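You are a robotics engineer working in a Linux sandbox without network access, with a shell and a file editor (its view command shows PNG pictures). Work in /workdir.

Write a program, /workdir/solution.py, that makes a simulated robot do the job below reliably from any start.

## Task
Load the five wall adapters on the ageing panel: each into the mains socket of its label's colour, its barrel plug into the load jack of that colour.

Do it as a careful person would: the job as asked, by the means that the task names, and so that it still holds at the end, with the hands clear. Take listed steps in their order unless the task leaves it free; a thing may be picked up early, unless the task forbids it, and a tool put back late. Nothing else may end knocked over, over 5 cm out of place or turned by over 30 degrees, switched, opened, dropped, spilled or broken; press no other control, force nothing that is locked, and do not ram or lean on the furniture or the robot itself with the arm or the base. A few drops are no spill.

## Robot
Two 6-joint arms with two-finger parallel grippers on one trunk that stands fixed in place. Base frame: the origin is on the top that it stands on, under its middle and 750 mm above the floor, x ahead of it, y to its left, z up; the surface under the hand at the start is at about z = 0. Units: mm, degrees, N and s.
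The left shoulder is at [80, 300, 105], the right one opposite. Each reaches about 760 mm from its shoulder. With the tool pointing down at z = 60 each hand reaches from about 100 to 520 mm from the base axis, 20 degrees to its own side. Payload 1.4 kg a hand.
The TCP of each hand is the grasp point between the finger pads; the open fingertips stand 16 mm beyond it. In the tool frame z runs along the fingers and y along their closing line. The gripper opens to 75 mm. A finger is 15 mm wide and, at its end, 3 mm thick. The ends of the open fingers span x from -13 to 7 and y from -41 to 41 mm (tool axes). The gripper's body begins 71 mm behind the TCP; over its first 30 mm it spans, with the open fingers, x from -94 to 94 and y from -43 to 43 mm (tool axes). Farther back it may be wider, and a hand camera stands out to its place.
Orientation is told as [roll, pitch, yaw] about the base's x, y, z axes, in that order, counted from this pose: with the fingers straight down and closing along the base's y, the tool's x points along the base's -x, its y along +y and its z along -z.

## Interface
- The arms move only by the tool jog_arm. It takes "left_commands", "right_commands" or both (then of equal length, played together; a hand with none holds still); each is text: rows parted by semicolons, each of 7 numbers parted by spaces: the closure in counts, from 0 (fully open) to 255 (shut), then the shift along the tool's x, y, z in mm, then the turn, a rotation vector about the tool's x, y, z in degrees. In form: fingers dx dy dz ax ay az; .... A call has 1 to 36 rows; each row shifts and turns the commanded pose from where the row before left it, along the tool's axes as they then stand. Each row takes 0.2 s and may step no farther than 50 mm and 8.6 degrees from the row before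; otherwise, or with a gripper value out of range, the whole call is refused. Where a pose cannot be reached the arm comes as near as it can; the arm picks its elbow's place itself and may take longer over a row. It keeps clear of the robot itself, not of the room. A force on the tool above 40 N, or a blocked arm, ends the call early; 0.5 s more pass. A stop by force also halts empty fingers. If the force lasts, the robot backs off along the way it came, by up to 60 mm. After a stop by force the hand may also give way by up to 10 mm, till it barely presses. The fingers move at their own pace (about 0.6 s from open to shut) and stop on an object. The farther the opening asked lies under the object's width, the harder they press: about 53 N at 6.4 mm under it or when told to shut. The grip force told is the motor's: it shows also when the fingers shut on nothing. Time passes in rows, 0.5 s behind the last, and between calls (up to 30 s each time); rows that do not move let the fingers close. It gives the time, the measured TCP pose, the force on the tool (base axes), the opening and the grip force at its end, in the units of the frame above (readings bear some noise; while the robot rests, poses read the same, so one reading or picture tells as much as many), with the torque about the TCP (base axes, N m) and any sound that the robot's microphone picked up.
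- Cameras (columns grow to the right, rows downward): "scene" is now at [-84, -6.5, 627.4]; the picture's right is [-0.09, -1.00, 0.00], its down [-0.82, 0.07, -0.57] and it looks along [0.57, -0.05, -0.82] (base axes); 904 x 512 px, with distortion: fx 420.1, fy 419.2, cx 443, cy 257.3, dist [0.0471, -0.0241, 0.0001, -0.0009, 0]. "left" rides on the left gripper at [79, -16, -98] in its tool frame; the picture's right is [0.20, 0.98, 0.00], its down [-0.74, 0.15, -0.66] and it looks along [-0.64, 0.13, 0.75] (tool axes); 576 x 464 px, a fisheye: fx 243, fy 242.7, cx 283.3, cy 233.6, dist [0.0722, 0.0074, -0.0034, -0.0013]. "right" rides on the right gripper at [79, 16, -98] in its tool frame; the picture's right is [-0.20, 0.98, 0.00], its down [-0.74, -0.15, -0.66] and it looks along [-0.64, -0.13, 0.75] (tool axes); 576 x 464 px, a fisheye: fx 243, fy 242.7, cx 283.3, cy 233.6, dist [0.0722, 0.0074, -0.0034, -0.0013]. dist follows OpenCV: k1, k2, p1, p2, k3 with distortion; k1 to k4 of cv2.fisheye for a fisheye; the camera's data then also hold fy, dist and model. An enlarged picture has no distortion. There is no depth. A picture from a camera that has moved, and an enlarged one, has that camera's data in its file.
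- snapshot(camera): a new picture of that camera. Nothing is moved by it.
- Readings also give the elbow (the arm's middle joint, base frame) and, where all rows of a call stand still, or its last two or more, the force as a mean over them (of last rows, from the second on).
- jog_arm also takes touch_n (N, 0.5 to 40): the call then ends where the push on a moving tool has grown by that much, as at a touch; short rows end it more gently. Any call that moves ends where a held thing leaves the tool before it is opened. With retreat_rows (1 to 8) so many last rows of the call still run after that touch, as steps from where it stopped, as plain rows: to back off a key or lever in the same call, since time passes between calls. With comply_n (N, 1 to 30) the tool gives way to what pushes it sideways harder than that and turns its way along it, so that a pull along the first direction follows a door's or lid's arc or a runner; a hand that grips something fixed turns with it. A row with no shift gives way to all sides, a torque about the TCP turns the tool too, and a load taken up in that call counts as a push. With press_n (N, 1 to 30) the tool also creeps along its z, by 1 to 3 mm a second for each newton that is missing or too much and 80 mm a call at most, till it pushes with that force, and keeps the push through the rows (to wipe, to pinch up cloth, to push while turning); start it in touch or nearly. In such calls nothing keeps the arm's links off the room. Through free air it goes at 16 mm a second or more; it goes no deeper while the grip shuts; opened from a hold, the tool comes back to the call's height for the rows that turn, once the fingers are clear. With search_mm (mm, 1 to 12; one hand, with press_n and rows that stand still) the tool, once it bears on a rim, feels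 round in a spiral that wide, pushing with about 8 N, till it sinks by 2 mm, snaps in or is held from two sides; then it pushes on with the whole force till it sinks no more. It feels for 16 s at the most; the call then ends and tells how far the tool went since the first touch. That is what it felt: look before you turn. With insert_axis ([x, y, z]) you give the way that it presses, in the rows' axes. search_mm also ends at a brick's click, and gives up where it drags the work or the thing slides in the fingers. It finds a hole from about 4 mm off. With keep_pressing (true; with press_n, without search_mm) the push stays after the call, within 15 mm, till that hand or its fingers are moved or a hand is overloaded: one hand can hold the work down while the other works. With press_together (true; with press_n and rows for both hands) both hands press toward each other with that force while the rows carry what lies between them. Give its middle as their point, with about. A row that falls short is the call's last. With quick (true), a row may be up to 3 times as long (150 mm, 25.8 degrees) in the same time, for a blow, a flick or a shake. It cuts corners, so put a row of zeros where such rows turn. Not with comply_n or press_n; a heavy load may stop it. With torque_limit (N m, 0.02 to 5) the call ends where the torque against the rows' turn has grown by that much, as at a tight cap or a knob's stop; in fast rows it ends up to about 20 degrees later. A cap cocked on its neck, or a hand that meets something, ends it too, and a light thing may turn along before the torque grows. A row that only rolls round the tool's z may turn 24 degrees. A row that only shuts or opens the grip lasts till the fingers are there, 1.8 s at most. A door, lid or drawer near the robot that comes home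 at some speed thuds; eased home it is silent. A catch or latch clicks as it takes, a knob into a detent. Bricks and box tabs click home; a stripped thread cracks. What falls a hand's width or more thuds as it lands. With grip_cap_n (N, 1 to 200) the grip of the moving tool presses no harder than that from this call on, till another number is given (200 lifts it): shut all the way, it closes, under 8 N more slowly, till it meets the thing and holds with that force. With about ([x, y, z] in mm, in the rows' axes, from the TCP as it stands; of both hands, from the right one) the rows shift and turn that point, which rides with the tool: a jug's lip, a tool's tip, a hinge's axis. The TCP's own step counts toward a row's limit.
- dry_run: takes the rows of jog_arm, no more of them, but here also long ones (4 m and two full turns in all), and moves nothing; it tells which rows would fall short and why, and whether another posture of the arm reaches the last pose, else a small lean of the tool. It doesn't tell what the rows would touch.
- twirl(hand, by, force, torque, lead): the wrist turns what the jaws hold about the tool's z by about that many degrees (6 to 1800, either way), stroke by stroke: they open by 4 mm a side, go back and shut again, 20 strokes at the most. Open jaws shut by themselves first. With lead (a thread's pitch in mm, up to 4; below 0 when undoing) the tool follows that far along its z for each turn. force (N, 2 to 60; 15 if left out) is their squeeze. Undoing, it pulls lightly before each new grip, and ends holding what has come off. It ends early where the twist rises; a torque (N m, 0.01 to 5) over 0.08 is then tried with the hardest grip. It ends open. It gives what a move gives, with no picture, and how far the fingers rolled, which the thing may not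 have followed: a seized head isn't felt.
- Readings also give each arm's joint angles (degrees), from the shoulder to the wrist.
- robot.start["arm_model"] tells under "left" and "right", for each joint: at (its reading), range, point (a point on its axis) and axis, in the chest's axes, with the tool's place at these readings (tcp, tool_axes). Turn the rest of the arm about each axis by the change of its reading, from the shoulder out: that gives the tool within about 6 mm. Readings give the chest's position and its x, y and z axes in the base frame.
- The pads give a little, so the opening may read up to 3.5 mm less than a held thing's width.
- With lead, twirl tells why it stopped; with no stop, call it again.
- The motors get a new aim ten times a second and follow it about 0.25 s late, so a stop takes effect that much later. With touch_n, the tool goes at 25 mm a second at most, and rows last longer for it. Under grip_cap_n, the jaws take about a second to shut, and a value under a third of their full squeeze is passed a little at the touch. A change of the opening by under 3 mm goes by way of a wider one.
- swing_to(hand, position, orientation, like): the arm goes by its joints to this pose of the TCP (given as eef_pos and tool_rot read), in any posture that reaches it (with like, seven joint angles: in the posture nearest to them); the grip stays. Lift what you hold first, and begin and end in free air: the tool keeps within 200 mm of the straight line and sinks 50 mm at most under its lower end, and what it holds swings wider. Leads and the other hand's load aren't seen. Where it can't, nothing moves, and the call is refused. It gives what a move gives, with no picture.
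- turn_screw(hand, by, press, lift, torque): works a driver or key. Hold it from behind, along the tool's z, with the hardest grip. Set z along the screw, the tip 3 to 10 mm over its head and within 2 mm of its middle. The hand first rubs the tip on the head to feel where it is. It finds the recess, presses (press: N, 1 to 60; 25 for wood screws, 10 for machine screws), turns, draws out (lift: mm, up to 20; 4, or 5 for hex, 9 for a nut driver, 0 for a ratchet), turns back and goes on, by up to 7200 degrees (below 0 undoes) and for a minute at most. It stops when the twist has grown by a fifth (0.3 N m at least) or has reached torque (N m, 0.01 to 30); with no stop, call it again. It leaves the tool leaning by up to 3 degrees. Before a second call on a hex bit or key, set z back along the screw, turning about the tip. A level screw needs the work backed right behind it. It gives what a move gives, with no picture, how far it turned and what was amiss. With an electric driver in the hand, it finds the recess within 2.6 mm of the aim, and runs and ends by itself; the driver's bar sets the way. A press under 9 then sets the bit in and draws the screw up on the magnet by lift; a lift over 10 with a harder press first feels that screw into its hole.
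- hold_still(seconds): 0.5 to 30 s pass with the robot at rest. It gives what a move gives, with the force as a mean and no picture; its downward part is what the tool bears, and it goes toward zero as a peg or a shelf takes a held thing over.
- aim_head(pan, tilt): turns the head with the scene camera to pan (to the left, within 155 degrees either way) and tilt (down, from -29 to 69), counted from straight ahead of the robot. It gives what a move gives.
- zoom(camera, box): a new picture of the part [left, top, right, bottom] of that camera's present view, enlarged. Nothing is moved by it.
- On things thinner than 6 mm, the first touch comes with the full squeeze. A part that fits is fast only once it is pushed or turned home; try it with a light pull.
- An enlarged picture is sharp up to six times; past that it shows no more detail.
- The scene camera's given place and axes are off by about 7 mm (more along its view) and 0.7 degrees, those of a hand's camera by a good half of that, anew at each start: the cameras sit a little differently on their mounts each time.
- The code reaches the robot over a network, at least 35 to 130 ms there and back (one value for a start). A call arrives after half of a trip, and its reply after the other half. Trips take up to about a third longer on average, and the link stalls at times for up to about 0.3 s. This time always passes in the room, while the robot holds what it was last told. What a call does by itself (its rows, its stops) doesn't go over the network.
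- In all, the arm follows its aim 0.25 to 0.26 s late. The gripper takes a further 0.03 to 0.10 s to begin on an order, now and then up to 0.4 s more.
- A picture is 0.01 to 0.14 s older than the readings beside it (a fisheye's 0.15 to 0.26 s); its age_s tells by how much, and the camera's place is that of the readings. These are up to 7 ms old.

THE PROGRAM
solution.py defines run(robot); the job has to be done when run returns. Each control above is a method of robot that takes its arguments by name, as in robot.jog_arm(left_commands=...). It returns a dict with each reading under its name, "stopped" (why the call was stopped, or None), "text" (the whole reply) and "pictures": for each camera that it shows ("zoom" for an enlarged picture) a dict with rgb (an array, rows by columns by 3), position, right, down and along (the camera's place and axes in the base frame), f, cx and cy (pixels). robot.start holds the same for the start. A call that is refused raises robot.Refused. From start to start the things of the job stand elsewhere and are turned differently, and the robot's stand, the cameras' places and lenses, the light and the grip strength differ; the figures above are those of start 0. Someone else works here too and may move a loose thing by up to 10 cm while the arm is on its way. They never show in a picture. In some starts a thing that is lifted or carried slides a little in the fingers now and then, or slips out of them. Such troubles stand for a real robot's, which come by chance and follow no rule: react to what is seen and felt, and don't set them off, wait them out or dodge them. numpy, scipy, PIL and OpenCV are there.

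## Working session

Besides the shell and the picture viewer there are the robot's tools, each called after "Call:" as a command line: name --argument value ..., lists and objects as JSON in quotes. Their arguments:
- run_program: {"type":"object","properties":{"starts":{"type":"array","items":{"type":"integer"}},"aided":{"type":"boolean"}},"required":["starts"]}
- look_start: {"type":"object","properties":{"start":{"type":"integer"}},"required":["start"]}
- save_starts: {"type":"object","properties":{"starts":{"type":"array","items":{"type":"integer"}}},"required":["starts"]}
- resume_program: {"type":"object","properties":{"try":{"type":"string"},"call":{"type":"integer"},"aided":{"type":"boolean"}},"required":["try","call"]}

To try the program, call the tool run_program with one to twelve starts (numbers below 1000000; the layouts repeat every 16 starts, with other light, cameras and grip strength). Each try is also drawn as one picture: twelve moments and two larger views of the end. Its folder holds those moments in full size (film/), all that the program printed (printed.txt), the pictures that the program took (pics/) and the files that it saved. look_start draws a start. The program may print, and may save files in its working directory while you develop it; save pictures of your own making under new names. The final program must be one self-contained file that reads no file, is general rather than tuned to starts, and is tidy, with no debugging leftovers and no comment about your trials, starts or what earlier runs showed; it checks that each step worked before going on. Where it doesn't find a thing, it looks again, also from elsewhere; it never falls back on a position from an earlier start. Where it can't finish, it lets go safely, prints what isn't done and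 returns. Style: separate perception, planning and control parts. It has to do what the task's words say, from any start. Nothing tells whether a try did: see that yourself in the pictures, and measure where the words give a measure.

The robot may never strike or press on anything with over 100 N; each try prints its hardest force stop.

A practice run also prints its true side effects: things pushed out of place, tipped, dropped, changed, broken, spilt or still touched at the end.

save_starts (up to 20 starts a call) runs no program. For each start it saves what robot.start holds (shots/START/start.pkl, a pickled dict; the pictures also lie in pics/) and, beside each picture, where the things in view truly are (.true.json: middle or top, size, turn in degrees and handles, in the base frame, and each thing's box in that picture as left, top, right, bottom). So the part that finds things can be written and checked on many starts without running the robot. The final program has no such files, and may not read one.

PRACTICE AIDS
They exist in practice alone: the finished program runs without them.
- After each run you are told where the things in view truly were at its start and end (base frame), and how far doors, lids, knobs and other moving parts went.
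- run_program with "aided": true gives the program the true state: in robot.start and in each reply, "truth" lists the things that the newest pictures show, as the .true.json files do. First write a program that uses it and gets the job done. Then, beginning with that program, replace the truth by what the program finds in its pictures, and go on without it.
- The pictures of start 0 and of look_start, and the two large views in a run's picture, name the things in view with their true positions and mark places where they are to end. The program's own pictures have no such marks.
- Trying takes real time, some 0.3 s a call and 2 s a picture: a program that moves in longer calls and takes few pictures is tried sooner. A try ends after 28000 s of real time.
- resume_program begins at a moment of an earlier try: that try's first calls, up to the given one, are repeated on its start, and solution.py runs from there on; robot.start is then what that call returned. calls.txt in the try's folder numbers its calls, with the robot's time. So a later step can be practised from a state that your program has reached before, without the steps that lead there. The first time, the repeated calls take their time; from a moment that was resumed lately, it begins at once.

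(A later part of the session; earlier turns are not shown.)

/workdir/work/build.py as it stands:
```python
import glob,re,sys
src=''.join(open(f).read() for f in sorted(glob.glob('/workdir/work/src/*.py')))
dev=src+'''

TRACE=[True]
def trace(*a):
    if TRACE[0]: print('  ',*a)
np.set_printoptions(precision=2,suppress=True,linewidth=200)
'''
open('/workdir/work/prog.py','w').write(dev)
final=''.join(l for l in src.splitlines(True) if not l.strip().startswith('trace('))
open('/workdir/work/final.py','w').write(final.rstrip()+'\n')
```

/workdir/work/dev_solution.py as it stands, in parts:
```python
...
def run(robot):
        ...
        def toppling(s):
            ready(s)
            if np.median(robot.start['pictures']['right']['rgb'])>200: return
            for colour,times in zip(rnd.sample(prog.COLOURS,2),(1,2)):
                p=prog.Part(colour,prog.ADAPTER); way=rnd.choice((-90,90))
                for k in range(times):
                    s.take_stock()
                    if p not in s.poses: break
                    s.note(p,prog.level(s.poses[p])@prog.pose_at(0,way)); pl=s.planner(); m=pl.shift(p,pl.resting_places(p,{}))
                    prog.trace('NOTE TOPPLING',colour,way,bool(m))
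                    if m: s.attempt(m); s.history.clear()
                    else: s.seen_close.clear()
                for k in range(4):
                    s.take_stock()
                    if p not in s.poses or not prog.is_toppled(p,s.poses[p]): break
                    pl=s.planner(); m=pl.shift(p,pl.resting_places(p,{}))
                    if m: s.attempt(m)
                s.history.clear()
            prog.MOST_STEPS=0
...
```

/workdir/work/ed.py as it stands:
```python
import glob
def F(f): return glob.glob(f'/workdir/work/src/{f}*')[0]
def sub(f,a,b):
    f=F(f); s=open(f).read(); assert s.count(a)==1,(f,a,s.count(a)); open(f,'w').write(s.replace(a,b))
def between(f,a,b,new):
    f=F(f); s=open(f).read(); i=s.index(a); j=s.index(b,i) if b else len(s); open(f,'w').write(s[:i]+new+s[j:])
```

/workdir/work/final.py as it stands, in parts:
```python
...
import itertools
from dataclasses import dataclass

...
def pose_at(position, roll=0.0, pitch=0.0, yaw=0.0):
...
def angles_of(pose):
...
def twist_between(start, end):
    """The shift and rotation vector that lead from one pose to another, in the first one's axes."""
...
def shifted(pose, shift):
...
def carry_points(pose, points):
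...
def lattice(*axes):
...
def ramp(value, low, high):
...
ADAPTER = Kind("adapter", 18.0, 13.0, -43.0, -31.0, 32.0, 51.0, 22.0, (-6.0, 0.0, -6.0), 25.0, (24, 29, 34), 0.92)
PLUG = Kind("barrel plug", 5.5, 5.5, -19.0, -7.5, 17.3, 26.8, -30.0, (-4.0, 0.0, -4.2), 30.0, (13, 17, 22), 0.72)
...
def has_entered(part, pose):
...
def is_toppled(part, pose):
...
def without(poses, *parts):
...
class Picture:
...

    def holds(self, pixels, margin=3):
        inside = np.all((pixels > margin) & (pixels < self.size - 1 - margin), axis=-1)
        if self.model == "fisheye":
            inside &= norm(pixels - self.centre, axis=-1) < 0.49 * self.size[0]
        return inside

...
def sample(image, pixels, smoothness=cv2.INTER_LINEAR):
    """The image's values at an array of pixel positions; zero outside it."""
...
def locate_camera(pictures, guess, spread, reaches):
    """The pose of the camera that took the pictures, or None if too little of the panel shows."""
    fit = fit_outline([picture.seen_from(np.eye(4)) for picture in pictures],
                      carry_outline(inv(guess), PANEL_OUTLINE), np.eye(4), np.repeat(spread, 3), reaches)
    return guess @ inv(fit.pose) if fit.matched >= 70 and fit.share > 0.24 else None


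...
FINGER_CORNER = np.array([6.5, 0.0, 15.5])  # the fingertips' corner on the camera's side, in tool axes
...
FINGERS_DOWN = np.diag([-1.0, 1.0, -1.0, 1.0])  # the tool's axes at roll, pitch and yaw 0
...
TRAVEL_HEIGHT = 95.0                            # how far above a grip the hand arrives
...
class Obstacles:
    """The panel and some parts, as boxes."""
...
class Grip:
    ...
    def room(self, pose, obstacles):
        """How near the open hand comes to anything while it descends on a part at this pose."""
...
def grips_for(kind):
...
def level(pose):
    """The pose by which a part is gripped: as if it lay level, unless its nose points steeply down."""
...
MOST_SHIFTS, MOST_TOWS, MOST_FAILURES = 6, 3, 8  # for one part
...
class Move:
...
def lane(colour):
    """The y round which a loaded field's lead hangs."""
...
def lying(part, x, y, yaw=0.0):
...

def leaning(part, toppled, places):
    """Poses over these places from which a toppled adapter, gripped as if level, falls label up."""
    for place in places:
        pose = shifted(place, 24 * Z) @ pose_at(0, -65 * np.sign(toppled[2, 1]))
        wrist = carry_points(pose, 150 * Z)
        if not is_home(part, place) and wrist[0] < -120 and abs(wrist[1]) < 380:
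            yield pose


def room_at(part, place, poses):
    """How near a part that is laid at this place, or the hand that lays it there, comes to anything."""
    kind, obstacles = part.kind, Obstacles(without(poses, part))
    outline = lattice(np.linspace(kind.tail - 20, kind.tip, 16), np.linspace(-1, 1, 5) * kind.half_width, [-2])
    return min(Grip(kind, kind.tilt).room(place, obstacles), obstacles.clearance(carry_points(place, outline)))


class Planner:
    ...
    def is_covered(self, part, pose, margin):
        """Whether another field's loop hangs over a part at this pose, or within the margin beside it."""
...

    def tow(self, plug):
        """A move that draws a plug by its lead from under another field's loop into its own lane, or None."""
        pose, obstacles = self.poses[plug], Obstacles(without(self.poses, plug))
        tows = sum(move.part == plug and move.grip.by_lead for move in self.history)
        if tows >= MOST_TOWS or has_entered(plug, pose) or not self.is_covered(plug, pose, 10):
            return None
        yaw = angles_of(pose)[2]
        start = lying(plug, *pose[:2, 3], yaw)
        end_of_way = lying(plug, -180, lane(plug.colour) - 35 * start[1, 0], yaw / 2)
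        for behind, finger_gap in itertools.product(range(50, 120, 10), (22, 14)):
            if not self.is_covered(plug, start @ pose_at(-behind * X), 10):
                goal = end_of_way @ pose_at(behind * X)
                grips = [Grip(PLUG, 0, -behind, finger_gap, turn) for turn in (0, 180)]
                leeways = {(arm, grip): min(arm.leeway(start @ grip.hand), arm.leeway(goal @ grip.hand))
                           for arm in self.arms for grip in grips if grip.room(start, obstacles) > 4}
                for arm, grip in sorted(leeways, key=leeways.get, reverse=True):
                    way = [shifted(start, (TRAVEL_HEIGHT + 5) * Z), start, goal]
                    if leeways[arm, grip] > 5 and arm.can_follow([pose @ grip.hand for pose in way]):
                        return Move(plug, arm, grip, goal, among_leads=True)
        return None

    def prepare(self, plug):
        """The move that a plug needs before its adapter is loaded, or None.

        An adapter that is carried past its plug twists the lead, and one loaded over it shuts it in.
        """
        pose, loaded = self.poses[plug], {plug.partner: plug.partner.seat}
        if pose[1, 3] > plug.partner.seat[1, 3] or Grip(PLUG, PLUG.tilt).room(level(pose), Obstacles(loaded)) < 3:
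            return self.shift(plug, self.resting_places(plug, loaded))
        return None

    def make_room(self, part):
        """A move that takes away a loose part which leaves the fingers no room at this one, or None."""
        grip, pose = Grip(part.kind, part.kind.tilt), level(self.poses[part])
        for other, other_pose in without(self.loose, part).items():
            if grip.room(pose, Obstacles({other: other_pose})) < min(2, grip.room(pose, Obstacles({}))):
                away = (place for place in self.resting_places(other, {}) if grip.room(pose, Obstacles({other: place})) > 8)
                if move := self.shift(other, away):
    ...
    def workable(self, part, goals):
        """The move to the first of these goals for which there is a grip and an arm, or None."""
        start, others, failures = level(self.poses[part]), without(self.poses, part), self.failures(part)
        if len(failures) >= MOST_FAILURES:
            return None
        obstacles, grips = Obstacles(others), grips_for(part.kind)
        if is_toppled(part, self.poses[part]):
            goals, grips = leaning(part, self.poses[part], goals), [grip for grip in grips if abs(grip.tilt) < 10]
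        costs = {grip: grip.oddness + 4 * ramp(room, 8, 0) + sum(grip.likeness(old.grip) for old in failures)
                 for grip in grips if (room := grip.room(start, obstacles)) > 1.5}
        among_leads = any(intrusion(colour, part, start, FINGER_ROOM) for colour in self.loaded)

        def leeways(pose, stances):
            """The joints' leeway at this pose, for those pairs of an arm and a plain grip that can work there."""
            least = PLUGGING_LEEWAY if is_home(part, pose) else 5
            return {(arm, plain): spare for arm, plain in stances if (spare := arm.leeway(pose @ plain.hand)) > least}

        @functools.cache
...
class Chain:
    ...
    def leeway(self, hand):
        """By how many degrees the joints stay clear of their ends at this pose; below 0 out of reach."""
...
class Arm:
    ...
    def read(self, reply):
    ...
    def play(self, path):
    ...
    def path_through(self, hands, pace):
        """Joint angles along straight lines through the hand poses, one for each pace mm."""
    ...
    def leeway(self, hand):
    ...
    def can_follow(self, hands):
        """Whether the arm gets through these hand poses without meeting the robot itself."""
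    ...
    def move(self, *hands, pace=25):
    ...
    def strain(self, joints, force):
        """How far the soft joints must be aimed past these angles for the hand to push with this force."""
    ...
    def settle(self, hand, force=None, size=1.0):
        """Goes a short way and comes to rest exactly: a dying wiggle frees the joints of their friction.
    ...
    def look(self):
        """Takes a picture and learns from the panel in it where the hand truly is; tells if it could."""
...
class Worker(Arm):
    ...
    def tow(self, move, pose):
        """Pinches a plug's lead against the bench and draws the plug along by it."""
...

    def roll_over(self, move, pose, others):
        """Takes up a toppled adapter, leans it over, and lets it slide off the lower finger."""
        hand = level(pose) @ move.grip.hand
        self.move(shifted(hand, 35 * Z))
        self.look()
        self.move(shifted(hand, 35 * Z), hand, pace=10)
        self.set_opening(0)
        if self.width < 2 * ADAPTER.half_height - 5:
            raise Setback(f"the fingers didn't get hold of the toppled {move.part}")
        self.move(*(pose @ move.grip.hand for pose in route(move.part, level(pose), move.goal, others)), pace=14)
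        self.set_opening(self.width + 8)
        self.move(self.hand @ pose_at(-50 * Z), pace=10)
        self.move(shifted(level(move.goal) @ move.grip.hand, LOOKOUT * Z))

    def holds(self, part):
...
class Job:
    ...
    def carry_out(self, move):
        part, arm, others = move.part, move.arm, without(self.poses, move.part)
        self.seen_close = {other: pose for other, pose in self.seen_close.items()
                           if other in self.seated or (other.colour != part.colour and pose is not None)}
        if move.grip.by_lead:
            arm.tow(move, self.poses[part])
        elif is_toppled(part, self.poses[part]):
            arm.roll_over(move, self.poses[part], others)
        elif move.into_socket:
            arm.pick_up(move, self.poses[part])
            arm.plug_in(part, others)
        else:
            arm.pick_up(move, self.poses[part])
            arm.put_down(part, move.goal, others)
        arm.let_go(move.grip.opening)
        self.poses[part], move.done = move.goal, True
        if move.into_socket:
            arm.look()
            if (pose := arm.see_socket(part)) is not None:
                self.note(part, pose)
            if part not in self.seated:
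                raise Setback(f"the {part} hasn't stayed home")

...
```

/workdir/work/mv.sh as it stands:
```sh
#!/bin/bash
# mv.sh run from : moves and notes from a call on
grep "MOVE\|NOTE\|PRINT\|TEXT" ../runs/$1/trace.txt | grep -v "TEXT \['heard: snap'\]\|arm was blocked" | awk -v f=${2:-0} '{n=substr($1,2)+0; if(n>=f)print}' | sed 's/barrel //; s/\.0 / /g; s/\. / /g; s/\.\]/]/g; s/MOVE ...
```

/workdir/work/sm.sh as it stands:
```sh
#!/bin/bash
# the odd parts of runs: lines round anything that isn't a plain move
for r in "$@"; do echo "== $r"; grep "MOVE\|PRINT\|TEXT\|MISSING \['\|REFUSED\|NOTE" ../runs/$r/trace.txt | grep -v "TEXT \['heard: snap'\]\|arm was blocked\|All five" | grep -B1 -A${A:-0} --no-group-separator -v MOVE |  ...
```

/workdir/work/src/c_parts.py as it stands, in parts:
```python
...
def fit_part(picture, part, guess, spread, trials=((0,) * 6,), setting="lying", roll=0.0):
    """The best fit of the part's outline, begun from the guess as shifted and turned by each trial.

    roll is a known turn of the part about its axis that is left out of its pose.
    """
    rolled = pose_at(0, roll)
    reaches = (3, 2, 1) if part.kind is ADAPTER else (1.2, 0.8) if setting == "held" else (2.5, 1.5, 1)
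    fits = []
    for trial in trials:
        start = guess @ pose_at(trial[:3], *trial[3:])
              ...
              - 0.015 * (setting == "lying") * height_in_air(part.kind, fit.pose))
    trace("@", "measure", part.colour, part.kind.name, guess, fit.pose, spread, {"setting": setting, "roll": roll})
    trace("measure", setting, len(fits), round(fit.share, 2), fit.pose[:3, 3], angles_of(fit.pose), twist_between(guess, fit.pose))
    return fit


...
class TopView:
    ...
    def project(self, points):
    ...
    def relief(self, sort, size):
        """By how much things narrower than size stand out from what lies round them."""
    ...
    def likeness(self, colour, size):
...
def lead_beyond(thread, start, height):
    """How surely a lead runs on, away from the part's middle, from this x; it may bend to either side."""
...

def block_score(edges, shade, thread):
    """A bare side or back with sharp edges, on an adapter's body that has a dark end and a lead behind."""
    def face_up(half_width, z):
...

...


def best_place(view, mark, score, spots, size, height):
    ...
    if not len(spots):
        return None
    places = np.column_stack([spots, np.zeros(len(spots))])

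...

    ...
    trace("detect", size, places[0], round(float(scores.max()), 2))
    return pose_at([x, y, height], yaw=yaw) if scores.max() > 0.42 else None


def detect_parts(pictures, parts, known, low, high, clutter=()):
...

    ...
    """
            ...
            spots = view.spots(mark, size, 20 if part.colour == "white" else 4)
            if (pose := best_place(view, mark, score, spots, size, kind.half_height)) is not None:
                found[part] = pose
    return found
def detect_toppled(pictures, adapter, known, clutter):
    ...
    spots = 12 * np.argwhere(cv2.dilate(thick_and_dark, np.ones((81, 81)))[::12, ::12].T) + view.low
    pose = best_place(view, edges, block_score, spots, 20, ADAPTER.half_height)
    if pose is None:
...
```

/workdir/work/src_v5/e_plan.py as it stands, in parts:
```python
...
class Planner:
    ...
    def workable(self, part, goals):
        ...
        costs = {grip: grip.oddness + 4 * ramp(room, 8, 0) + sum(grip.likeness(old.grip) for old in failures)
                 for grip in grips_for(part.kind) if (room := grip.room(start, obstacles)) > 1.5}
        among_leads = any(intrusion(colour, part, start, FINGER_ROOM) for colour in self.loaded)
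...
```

Call:
run_program --starts '[17,19,20,70]' --aided true

```text
start 17: the program ran to its end; ended at 133 s after 121 calls; force stops 0; side effects: none; picture: runs/031_start17/film.png
truly, at the start (base frame, mm): red-label adapter lead middle [214.0, 111.0, 4.0]; red-label wall adapter middle [300.0, 163.0, 13.0], turned -78.0 degrees; red-ring barrel plug middle [321.0, 108.0, 6.0], turned -78.0 degrees; yellow-label adapter lead middle [211.0, 307.0, 4.0]; yellow-label wall adapter middle [307.0, 275.0, 13.0], turned -128.0 degrees; yellow-ring barrel plug middle [279.0, 223.0, 6.0], turned -128.0 degrees; green-label adapter lead middle [227.0, -128.0, 4.0]; green-label wall adapter middle [324.0, -106.0, 13.0], turned -97.0 degrees; green-ring barrel plug middle [328.0, -164.0, 6.0], turned -97.0 degrees; blue-label adapter lead middle [264.0, -337.0, 4.0]; blue-label wall adapter middle [329.0, -261.0, 13.0], turned -61.0 degrees; blue-ring barrel plug middle [367.0, -307.0, 6.0], turned -61.0 degrees; white-label adapter lead middle [233.0, -8.0, 4.0]; white-label wall adapter middle [323.0, 35.0, 13.0], turned -84.0 degrees; white-ring barrel plug middle [339.0, -21.0, 6.0], turned -84.0 degrees; green terminal block middle [339.0, 493.0, 19.0], turned 0.0 degrees
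truly, at the end (base frame, mm): red-label adapter lead middle [214.0, 111.0, 3.0]; red-label wall adapter middle [300.0, 163.0, 13.0], turned -78.0 degrees; red-ring barrel plug middle [321.0, 108.0, 6.0], turned -78.0 degrees; yellow-label adapter lead middle [159.0, 123.0, 6.0]; yellow-label wall adapter middle [203.0, 74.0, 16.0], turned -115.0 degrees; yellow-ring barrel plug middle [262.0, 205.0, 6.0], turned -56.0 degrees; green-label adapter lead middle [227.0, -128.0, 4.0]; green-label wall adapter middle [324.0, -106.0, 13.0], turned -97.0 degrees; green-ring barrel plug middle [328.0, -164.0, 6.0], turned -97.0 degrees; blue-label adapter lead middle [264.0, -337.0, 4.0]; blue-label wall adapter middle [329.0, -261.0, 13.0], turned -61.0 degrees; blue-ring barrel plug middle [367.0, -307.0, 6.0], turned -61.0 degrees; white-label adapter lead middle [223.0, -6.0, 4.0]; white-label wall adapter middle [300.0, 43.0, 13.0], turned -89.0 degrees; white-ring barrel plug middle [339.0, -21.0, 6.0], turned -84.0 degrees; green terminal block middle [339.0, 493.0, 19.0], turned 0.0 degrees
Setback: the left arm was held up: out of reach.
Setback: the left arm was held up: out of reach.
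Not plugged in: red adapter, yellow adapter, green adapter, blue adapter, white adapter, red barrel plug, yellow barrel plug, green barrel plug, blue barrel plug, white barrel plug.
real 182s cpu 16s calls 122

start 19: the program ran to its end; ended at 122 s after 100 calls; force stops 0; side effects: none; picture: runs/031_start19/film.png
truly, at the start (base frame, mm): red-label adapter lead middle [265.0, 177.0, 4.0]; red-label wall adapter middle [350.0, 230.0, 13.0], turned -78.0 degrees; red-ring barrel plug middle [373.0, 175.0, 6.0], turned -78.0 degrees; yellow-label adapter lead middle [256.0, 315.0, 4.0]; yellow-label wall adapter middle [350.0, 349.0, 13.0], turned -90.0 degrees; yellow-ring barrel plug middle [361.0, 291.0, 6.0], turned -90.0 degrees; green-label adapter lead middle [197.0, -79.0, 4.0]; green-label wall adapter middle [289.0, -41.0, 13.0], turned -87.0 degrees; green-ring barrel plug middle [302.0, -99.0, 6.0], turned -87.0 degrees; blue-label adapter lead middle [235.0, -252.0, 4.0]; blue-label wall adapter middle [321.0, -202.0, 13.0], turned -79.0 degrees; blue-ring barrel plug middle [342.0, -257.0, 6.0], turned -79.0 degrees; white-label adapter lead middle [232.0, 13.0, 3.0]; white-label wall adapter middle [304.0, 74.0, 13.0], turned -61.0 degrees; white-ring barrel plug middle [341.0, 28.0, 6.0], turned -61.0 degrees; burn-in chart middle [619.0, 237.0, 94.0], turned -86.0 degrees
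truly, at the end (base frame, mm): red-label adapter lead middle [265.0, 177.0, 4.0]; red-label wall adapter middle [350.0, 230.0, 13.0], turned -78.0 degrees; red-ring barrel plug middle [373.0, 175.0, 6.0], turned -78.0 degrees; yellow-label adapter lead middle [256.0, 315.0, 4.0]; yellow-label wall adapter middle [350.0, 349.0, 13.0], turned -90.0 degrees; yellow-ring barrel plug middle [361.0, 291.0, 6.0], turned -90.0 degrees; green-label adapter lead middle [178.0, -63.0, 4.0]; green-label wall adapter middle [244.0, -10.0, 16.0], turned -87.0 degrees; green-ring barrel plug middle [302.0, -98.0, 6.0], turned -93.0 degrees; blue-label adapter lead middle [225.0, -212.0, 4.0]; blue-label wall adapter middle [295.0, -127.0, 13.0], turned -83.0 degrees; blue-ring barrel plug middle [342.0, -256.0, 6.0], turned -85.0 degrees; white-label adapter lead middle [232.0, 13.0, 3.0]; white-label wall adapter middle [304.0, 74.0, 13.0], turned -61.0 degrees; white-ring barrel plug middle [341.0, 28.0, 6.0], turned -61.0 degrees; green terminal block middle [339.0, 543.0, 19.0], turned 0.0 degrees
Not plugged in: red adapter, yellow adapter, green adapter, blue adapter, white adapter, red barrel plug, yellow barrel plug, green barrel plug, blue barrel plug, white barrel plug.
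real 167s cpu 15s calls 101

start 20: the program ran to its end; ended at 117 s after 93 calls; force stops 0; side effects: none; picture: runs/031_start20/film.png
truly, at the start (base frame, mm): red-label adapter lead middle [217.0, 23.0, 4.0]; red-label wall adapter middle [294.0, 87.0, 13.0], turned -70.0 degrees; red-ring barrel plug middle [324.0, 36.0, 6.0], turned -70.0 degrees; yellow-label adapter lead middle [214.0, 156.0, 4.0]; yellow-label wall adapter middle [302.0, 204.0, 13.0], turned -81.0 degrees; yellow-ring barrel plug middle [321.0, 148.0, 6.0], turned -81.0 degrees; green-label adapter lead middle [193.0, -199.0, 4.0]; green-label wall adapter middle [276.0, -144.0, 13.0], turned -76.0 degrees; green-ring barrel plug middle [300.0, -198.0, 6.0], turned -76.0 degrees; blue-label adapter lead middle [190.0, -327.0, 4.0]; blue-label wall adapter middle [287.0, -304.0, 13.0], turned -97.0 degrees; blue-ring barrel plug middle [291.0, -363.0, 6.0], turned -97.0 degrees; white-label adapter lead middle [213.0, -49.0, 4.0]; white-label wall adapter middle [309.0, -22.0, 13.0], turned -94.0 degrees; white-ring barrel plug middle [316.0, -80.0, 6.0], turned -94.0 degrees; green terminal block middle [339.0, 443.0, 19.0], turned 0.0 degrees
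truly, at the end (base frame, mm): red-label adapter lead middle [217.0, 23.0, 4.0]; red-label wall adapter middle [294.0, 87.0, 13.0], turned -70.0 degrees; red-ring barrel plug middle [324.0, 36.0, 6.0], turned -70.0 degrees; yellow-label adapter lead middle [214.0, 156.0, 4.0]; yellow-label wall adapter middle [302.0, 204.0, 13.0], turned -81.0 degrees; yellow-ring barrel plug middle [321.0, 148.0, 6.0], turned -81.0 degrees; green-label adapter lead middle [200.0, -170.0, 4.0]; green-label wall adapter middle [297.0, -110.0, 13.0], turned -87.0 degrees; green-ring barrel plug middle [300.0, -198.0, 6.0], turned -77.0 degrees; blue-label adapter lead middle [190.0, -327.0, 4.0]; blue-label wall adapter middle [287.0, -304.0, 13.0], turned -97.0 degrees; blue-ring barrel plug middle [291.0, -363.0, 6.0], turned -97.0 degrees; white-label adapter lead middle [209.0, -65.0, 3.0]; white-label wall adapter middle [299.0, -53.0, 13.0], turned -94.0 degrees; white-ring barrel plug middle [316.0, -80.0, 6.0], turned -94.0 degrees; green terminal block middle [339.0, 443.0, 19.0], turned 0.0 degrees
Not plugged in: red adapter, yellow adapter, green adapter, blue adapter, white adapter, red barrel plug, yellow barrel plug, green barrel plug, blue barrel plug, white barrel plug.
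real 155s cpu 14s calls 94

start 70: the program ran to its end; ended at 2015 s after 2341 calls; force stops 2, the hardest at 42 N; side effects: none; picture: runs/031_start70/film.png
truly, at the start (base frame, mm): red-label adapter lead middle [250.0, 37.0, 4.0]; red-label wall adapter middle [336.0, 88.0, 13.0], turned -79.0 degrees; red-ring barrel plug middle [357.0, 33.0, 6.0], turned -79.0 degrees; yellow-label adapter lead middle [276.0, 249.0, 4.0]; yellow-label wall adapter middle [364.0, 295.0, 13.0], turned -82.0 degrees; yellow-ring barrel plug middle [382.0, 239.0, 6.0], turned -82.0 degrees; green-label adapter lead middle [213.0, -197.0, 4.0]; green-label wall adapter middle [306.0, -159.0, 13.0], turned -88.0 degrees; green-ring barrel plug middle [318.0, -217.0, 6.0], turned -88.0 degrees; blue-label adapter lead middle [247.0, -262.0, 4.0]; blue-label wall adapter middle [345.0, -284.0, 13.0], turned -122.0 degrees; blue-ring barrel plug middle [323.0, -338.0, 6.0], turned -122.0 degrees; white-label adapter lead middle [212.0, -52.0, 4.0]; white-label wall adapter middle [312.0, -41.0, 13.0], turned -104.0 degrees; white-ring barrel plug middle [308.0, -100.0, 6.0], turned -104.0 degrees; green terminal block middle [339.0, 443.0, 19.0], turned 0.0 degrees
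truly, at the end (base frame, mm): red-label adapter lead middle [309.0, 169.0, 21.0]; red-label wall adapter middle [398.0, 200.0, 42.0], turned -90.0 degrees; red-ring barrel plug middle [412.0, 148.0, 42.0], turned -90.0 degrees; yellow-label adapter lead middle [308.0, 58.0, 21.0]; yellow-label wall adapter middle [398.0, 86.0, 42.0], turned -90.0 degrees; yellow-ring barrel plug middle [412.0, 34.0, 42.0], turned -90.0 degrees; green-label adapter lead middle [267.0, -77.0, 8.0]; green-label wall adapter middle [397.0, -28.0, 42.0], turned -89.0 degrees; green-ring barrel plug middle [305.0, -184.0, 6.0], turned -135.0 degrees; blue-label adapter lead middle [366.0, -52.0, 17.0]; blue-label wall adapter middle [397.0, -142.0, 42.0], turned -90.0 degrees; blue-ring barrel plug middle [284.0, -44.0, 9.0], turned 130.0 degrees; white-label adapter lead middle [285.0, -145.0, 35.0]; white-label wall adapter middle [397.0, -256.0, 42.0], turned -91.0 degrees; white-ring barrel plug middle [293.0, -10.0, 6.0], turned 148.0 degrees; green terminal block middle [339.0, 443.0, 19.0], turned 0.0 degrees
Setback: the fingers don't get round the blue barrel plug.
Setback: the fingers don't get round the blue barrel plug.
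Setback: the blue barrel plug doesn't show where it lay.
Setback: the fingers don't get round the blue barrel plug.
Setback: the fingers don't get round the blue barrel plug.
Setback: the fingers don't get round the blue barrel plug.
Setback: the fingers don't get round the green barrel plug.
Setback: the fingers don't get round the green barrel plug.
Setback: the fingers don't get round the green barrel plug.
Setback: the fingers don't get round the green barrel plug.
Setback: the fingers don't get round the green barrel plug.
Setback: the fingers don't get round the green barrel plug.
Setback: the fingers don't get round the green barrel plug.
Setback: the fingers don't get round the green barrel plug.
Setback: the fingers don't get round the white barrel plug.
Setback: the fingers don't get round the white barrel plug.
Setback: the fingers don't get round the white barrel plug.
Setback: the green adapter hasn't stayed home.
Setback: the fingers don't get round the white barrel plug.
Setback: the fingers don't get round the white barrel plug.
Setback: the fingers don't get round the white barrel plug.
Setback: the fingers don't get round the white barrel plug.
Not plugged in: green barrel plug, blue barrel plug, white barrel plug.
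real 3210s cpu 242s calls 2342
```

```bash
cd /workdir/work; for r in 17 19 20; do echo == $r; N=26 ./mv.sh 031_start$r 0 | grep -v "search\|found None"; done; ./sm.sh 031_start70
```

```text
== 17
[37] TOPPLING white -90 True
[37] white adapter right [-108 35] 8 -> [-130 20] 0 grip 5 0 8 0 0 
[43] shut 35
[85] TOPPLING yellow 90 True
[85] yellow adapter left [-122 278] -38 -> [-220 100] 0 grip 5 0 8 0 0 
[91] shut 35
[95] TEXT ["left hand out of reach, approached as far as the arm can: row 4 (row 4: the arm would meet the rob
[95]  left arm was held up: out of reach.
[97] TEXT ["left hand out of reach, approached as far as the arm can: row 1 (row 1: the arm would meet the rob
[105] TOPPLING yellow 90 True
[105] yellow adapter left [-211 74] -18 -> [-220 100] 0 grip 5 0 8 0 0 
[111] shut 36
[114] TEXT ["left hand out of reach, approached as far as the arm can: row 5 (row 5: the arm would meet the ro
[114]  left arm was held up: out of reach.
[121] PRINT Not plugged in: red adapter, yellow adapter, green adapter, blue adapter, white adapter, red plug,
== 19
[39] TOPPLING green 90 True
[39] green adapter left [-142 -92] 4 -> [-190 -40] 0 grip 5 -12 8 0 0 
[45] shut 35
[67] TOPPLING blue -90 True
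[67] blue adapter right [-108 -253] 14 -> [-130 -220] 0 grip 5 0 8 0 0 
[73] shut 35
[85] TOPPLING blue -90 True
[85] blue adapter right [-134 -200] 8 -> [-130 -200] 0 grip 5 0 8 0 0 
[91] shut 35
[100] PRINT Not plugged in: red adapter, yellow adapter, green adapter, blue adapter, white adapter, red plug,
== 20
[39] TOPPLING white 90 True
[39] white adapter left [-122 29] -2 -> [-130 20] 0 grip 5 0 8 0 0 
[45] shut 35
[60] TOPPLING green -90 True
[60] green adapter right [-156 -97] 14 -> [-130 -80] 0 grip 5 0 8 0 0 
[66] shut 35
[78] TOPPLING green -90 True
[78] green adapter right [-135 -61] 6 -> [-130 -80] 0 grip 5 0 4 0 0 
[84] shut 35
[93] PRINT Not plugged in: red adapter, yellow adapter, green adapter, blue adapter, white adapter, red plug, 
== 031_start70
[195] blue plug right [-106 -287] -32 -> [-135 -380] 0 grip 30 0 8 0 0 
[215]  fingers don't get round the blue plug.
[224] blue plug right [-106 -287] -32 -> [-135 -380] 0 grip 25 -3 8 0 0 
[247]  fingers don't get round the blue plug.
[256] blue plug right [-106 -287] -32 -> [-135 -380] 0 grip 20 8 4 0 0 
[260] elsewhere [-111.13 -277.15 19.96] [10.57 7.26 -33.01]
[268] blue plug right [-111 -277] -33 -> [-135 -380] 0 grip 30 8 4 0 0 
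[276]  blue plug doesn't show where it lay.
[285] blue plug right [-106 -287] -28 -> [-135 -380] 0 grip 20 0 8 0 0 
[305]  fingers don't get round the blue plug.
[314] blue plug right [-106 -287] -28 -> [-135 -380] 0 grip 25 -3 4 0 0 
[334]  fingers don't get round the blue plug.
[344] blue plug right [-106 -287] -28 -> [-135 -380] 0 grip 20 8 8 0 0 
[364]  fingers don't get round the blue plug.
[373] blue plug right [-106 -287] -32 -> [-135 -380] 0 grip 30 0 4 0 0 
[377] not there
[377] search blue plug [-105.82 -286.88]
[424] found None
[432] blue plug right [-106 -287] -32 -> [-135 -380] 0 grip 25 -3 8 0 0 
[436] not there
[436] search blue plug [-105.82 -286.88]
[482] found None
```

```bash
cd /workdir/work; python3 - <<'E'
from ed import *
between('c_','def block_score(','    places = np.column_stack([spots','''def block_score(half_width, half_height, edges, shade, thread):
    """A bare face with sharp edges, on top of an adapter's body that has a dark end and a lead behind."""
    rims = [lattice(np.linspace(-26, 27, 8), [side * half_width], [half_height]) for side in (1, -1)]
    rims.append(lattice([ADAPTER.rear, ADAPTER.face], [-7, 0, 7], [half_height]))
    face = lattice(np.linspace(-24, 25, 6), [6 - half_width, 0, half_width - 6], [half_height])
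    ends = [lattice([x], [-7, 0, 7], [-5, 5]) for x in (ADAPTER.rear, ADAPTER.face)]
    shape = np.mean([edges(rim).mean(-1) for rim in rims], axis=0) - abs(edges(face)).mean(-1)
    gloss = shade(face[1::3]).mean(-1, keepdims=True)
    contrast = np.max([(ramp(gloss - shade(end), 0.1, 0.6) * (edges(end) >= 0)).mean(-1) for end in ends], axis=0)
    return shape * contrast * (0.5 + 0.5 * lead_beyond(thread, ADAPTER.tail, -3))


def best_place(view, mark, score, spots, size, height):
    """The best score of a level pose near one of the spots, and that pose."""
    if not len(spots):
        return 0.0, None
    layers = mark, view.shade, view.relief(cv2.MORPH_BLACKHAT, 9)
''')
sub('c_','    return pose_at([x, y, height], yaw=yaw) if scores.max() > 0.42 else None','    return scores.max(), pose_at([x, y, height], yaw=yaw)')
sub('c_','''            if (pose := best_place(view, mark, score, spots, size, kind.half_height)) is not None:
''','''            certainty, pose = best_place(view, mark, score, spots, size, kind.half_height)
            if certainty > 0.42:
''')
between('c_','    pose = best_place(view, edges, block_score',None,'''    on_side, on_back = (best_place(view, edges, functools.partial(block_score, *halves), spots, 20, halves[1])
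                        for halves in itertools.permutations((ADAPTER.half_height, ADAPTER.half_width)))
    (certainty, pose), roll = (on_side, 90) if on_side[0] > on_back[0] else (on_back, 175)
    if certainty < 0.35:
        return None
    around = view.project(carry_points(pose, lattice(range(-25, 26), range(-25, 26), [0])))
    shows_label = sample(view.likeness(adapter.colour, 25), around).sum() > 40
    toward_eye = np.sign(carry_points(inv(pose), view.eye)[1])
    trace("NOTE toppled", pose[:2, 3], angles_of(pose)[2], int(100 * on_side[0]), int(100 * on_back[0]), sample(view.likeness(adapter.colour, 25), around).sum())
    return pose @ pose_at(0, toward_eye * (-roll if shows_label else roll))


''')
between('g_','    def roll_over(','    def holds(','''    def tip_over(self, move, pose):
        """Tips a toppled adapter toward its goal: shut fingers press on its top and lead it round an edge."""
        height = 2 * pose[2, 3]
        half_width = ADAPTER.half_width + ADAPTER.half_height - pose[2, 3]
        way = np.sign(twist_between(level(pose), move.goal)[1])
        edge = level(pose) @ pose_at([0, way * half_width, -height / 2])
        arc = [carry_points(pose_at(0, -way * angle), [0, -7 * way, height]) for angle in range(0, 61, 10)]
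        hands = [edge @ pose_at(tip, yaw=move.grip.turn) @ FINGERS_DOWN @ pose_at(-FINGER_CORNER * Z)
                 for tip in (*arc, [0, 60 * way, 24])]
        self.move(shifted(hands[0], 8 * Z))
        self.look()
        self.settle(shifted(hands[0], 6 * Z))
        self.play([joints + self.strain(joints, -3 * Z) for joints in self.path_through(hands, pace=5)])

''')
sub('h_','arm.roll_over(move, self.poses[part], others)','arm.tip_over(move, self.poses[part])')
sub('e_','''        obstacles, grips = Obstacles(others), grips_for(part.kind)
        if is_toppled(part, self.poses[part]):
            goals, grips = leaning(part, self.poses[part], goals), [grip for grip in grips if abs(grip.tilt) < 10]
''','''        if is_toppled(part, self.poses[part]):
            return self.tip_over(part)
        obstacles = Obstacles(others)
''')
sub('e_','for grip in grips if (room','for grip in grips_for(part.kind) if (room')
between('e_','def leaning(','def room_at(','')
between('e_','    def tow(self, plug):','    def prepare(self, plug):','''    def tow(self, plug):
        """A move that draws a plug by its lead from under another field's loop into its own lane, or None."""
        pose = self.poses[plug]
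        tows = sum(move.part == plug and move.grip.by_lead for move in self.history)
        if tows >= MOST_TOWS or has_entered(plug, pose) or not self.is_covered(plug, pose, 10):
            return None
        yaw = angles_of(pose)[2]
        start = lying(plug, *pose[:2, 3], yaw)
        end_of_way = lying(plug, -180, lane(plug.colour) - 35 * start[1, 0], yaw / 2)
        for behind, finger_gap in itertools.product(range(50, 120, 10), (22, 14)):
            if not self.is_covered(plug, start @ pose_at(-behind * X), 10):
                grip = Grip(PLUG, 0, -behind, finger_gap)
                if move := self.along_bench(plug, grip, start, end_of_way @ pose_at(behind * X)):
                    return move
        return None

    def tip_over(self, adapter):
        """A move that gives a toppled adapter a quarter turn toward lying label up, or None."""
        pose = self.poses[adapter]
        if sum(move.part == adapter for move in self.history) >= MOST_FAILURES:
            return None
        goal = level(pose) @ pose_at(np.sign(pose[2, 1]) * (ADAPTER.half_width + ADAPTER.half_height) * Y)
        return self.along_bench(adapter, Grip(ADAPTER, 0, gap=-ADAPTER.half_width, rise=20), level(pose), goal)

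    def along_bench(self, part, grip, start, goal):
        """A move that doesn't lift the part, by the arm and the turn of the grip that reach best; or None."""
        obstacles = Obstacles(without(self.poses, part))
        grips = [grip for grip in (grip, replace(grip, turn=180)) if grip.room(start, obstacles) > 4]
        leeways = {(arm, grip): min(arm.leeway(start @ grip.hand), arm.leeway(goal @ grip.hand))
                   for arm in self.arms for grip in grips}
        way = [shifted(start, (TRAVEL_HEIGHT + 5) * Z), start, goal]
        for arm, grip in sorted(leeways, key=leeways.get, reverse=True):
            if leeways[arm, grip] > 5 and arm.can_follow([pose @ grip.hand for pose in way]):
                return Move(part, arm, grip, goal, among_leads=False)
        return None

''')
sub('a_','from dataclasses import dataclass','from dataclasses import dataclass, replace')
s=open('dev_solution.py').read()
s=s.replace("prog.pose_at(0,way))","prog.pose_at(0,way)); prog.trace('NOTE z',s.poses[p][2,3])")
open('dev_solution.py','w').write(s)
E
python3 build.py; cp dev_solution.py ../solution.py; cat sm.py; awk '{n=substr($1,2)+0; if(n>=195&&n<=215)print}' ../runs/031_start70/trace.txt | grep "measure\|miss\|fix" | cut -c1-110; python3 sm.py 31.70:199,202,205,211
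```

```text
# sm.py 14.9:566,569 ... : the recorded fits
from recs import *; import sys
ims=[];lab=[]
for a in sys.argv[1:]:
    r,cs=a.split(':'); run='%03d_start%s'%(int(r.split('.')[0]),r.split('.')[1]); M={m[0]:m for m in measures(run)}
    for c in map(int,cs.split(',')):
        n,part,g,pose,sp,op,pic=M[max(k for k in M if k<=c)]; p=pic(); s='held' if op.get('held') else op.get('setting','lying')
        ims.append(draw(p,pose,[(part_outline(part,(inv(pose)@p.pose)[:3,3],s)[:,0],(255,0,255))],half=48 if part.kind is ADAPTER else 24,size=310)); lab.append(f'{r} {n}')
show(ims,lab,min(6,len(ims)))
[197] fix 69 0.47
[199] measure lying 6 0.67 [-101.19 -289.23 2.72] [-1.88 -1.55 -31.37] [5.36 0.58 -2.78 -1.87 -1.56 0.6 ]
[199] measure lying 84 0.64 [-98.65 -291.33 -0.57] [-2.81 -3.2 -31.54] [8.63 0.14 -6.07 -2.8 -3.21 0.38]
[202] fix 58 0.43
[203] measure lying 1 0.81 [-102.08 -289.71 1.92] [0.01 -2.14 -31.61] [-0.53 -0.85 -0.82 1.89 -0.59 -0.24]
[203] miss [-0.04 0.54 -0.33 0.04 0.09 0.16]
[205] fix 75 0.56
[206] measure lying 1 0.83 [-100.12 -286.89 0.27] [2.3 -1.77 -31.95] [0.33 -0.88 -0.61 0.82 0.45 -0.26]
[206] miss [0.54 1.22 7.58 1.6 -0.49 0.43]
[208] fix 59 0.44
[209] measure lying 1 0.88 [-100.84 -286.91 0.14] [2.36 -1.91 -32.07] [-0.6 -0.4 -0.09 0.05 -0.15 -0.11]
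[209] miss [1.34 1.46 7.35 0.44 -0.35 0.6 ]
[211] fix 60 0.45
[212] measure lying 1 0.75 [-100.98 -287.02 0.07] [1.72 -1.92 -31.69] [-0.06 -0.17 -0.07 -0.63 0. 0.37]
[212] miss [1.37 1.5 7.32 0.35 -0.45 -0.02]
[214] fix 55 0.41
[215] measure lying 1 0.81 [-101.88 -285.87 -0.15] [1.93 -1.65 -32.19] [-1.38 0.49 -0.19 0.2 0.26 -0.51]
[215] miss [2.58 1.39 6.83 0.37 -0.75 0.88]
```

View /workdir/work/a.png

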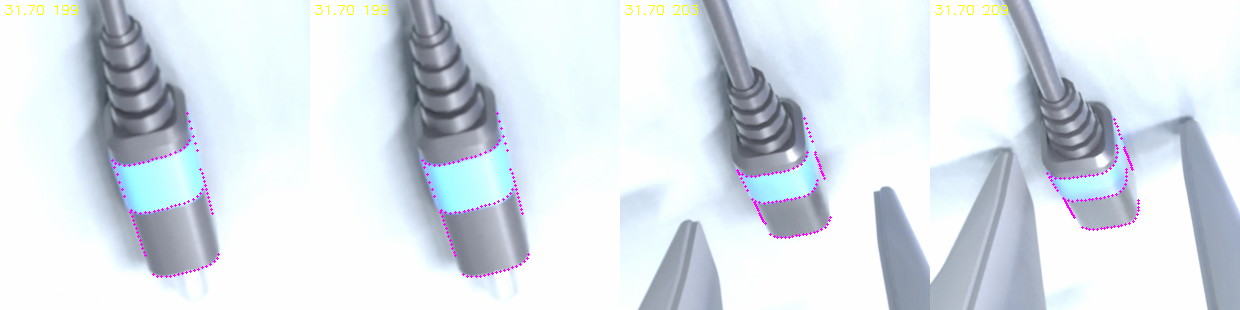

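```bash
cd /workdir/work; python3 - <<'E'
from ed import *
sub('c_','''    trace("@", "measure",''','''    if setting == "lying":  # glare makes a part look slimmer, and so farther off, but the bench is its limit
        ray = picture.pose[:3, 3] - fit.pose[:3, 3]
        fit.pose = shifted(fit.pose, ray / ray[2] * max(0, part.kind.half_height - 0.7 - fit.pose[2, 3]))
    trace("@", "measure",''')
sub('b_','fit.matched >= 70','fit.matched >= 55')
E
python3 build.py; python3 - <<'E'
import re,glob,numpy as np
z={'p':[],'a':[]}
for f in glob.glob('../runs/01[56]*/trace.txt')+glob.glob('../runs/023*/trace.txt'):
    L=open(f).read().split('\n')
    for i,l in enumerate(L):
        if '] width' in l:
            m=[x for x in L[i-4:i] if 'measure' in x]
            if m:
                v=re.findall(r'\[([^\]]*)\]',m[-1])[1].split(); z['a' if float(l.split()[-1])>20 else 'p'].append(float(v[2]))
for k in z: print(k,len(z[k]),np.percentile(z[k],[0,2,10,50,90,98]).round(1))
E
```

```text
p 219 [2.1 2.9 4.  5.7 7.5 9. ]
a 155 [ 9.2 10.3 11.1 12.5 13.9 14.6]
```

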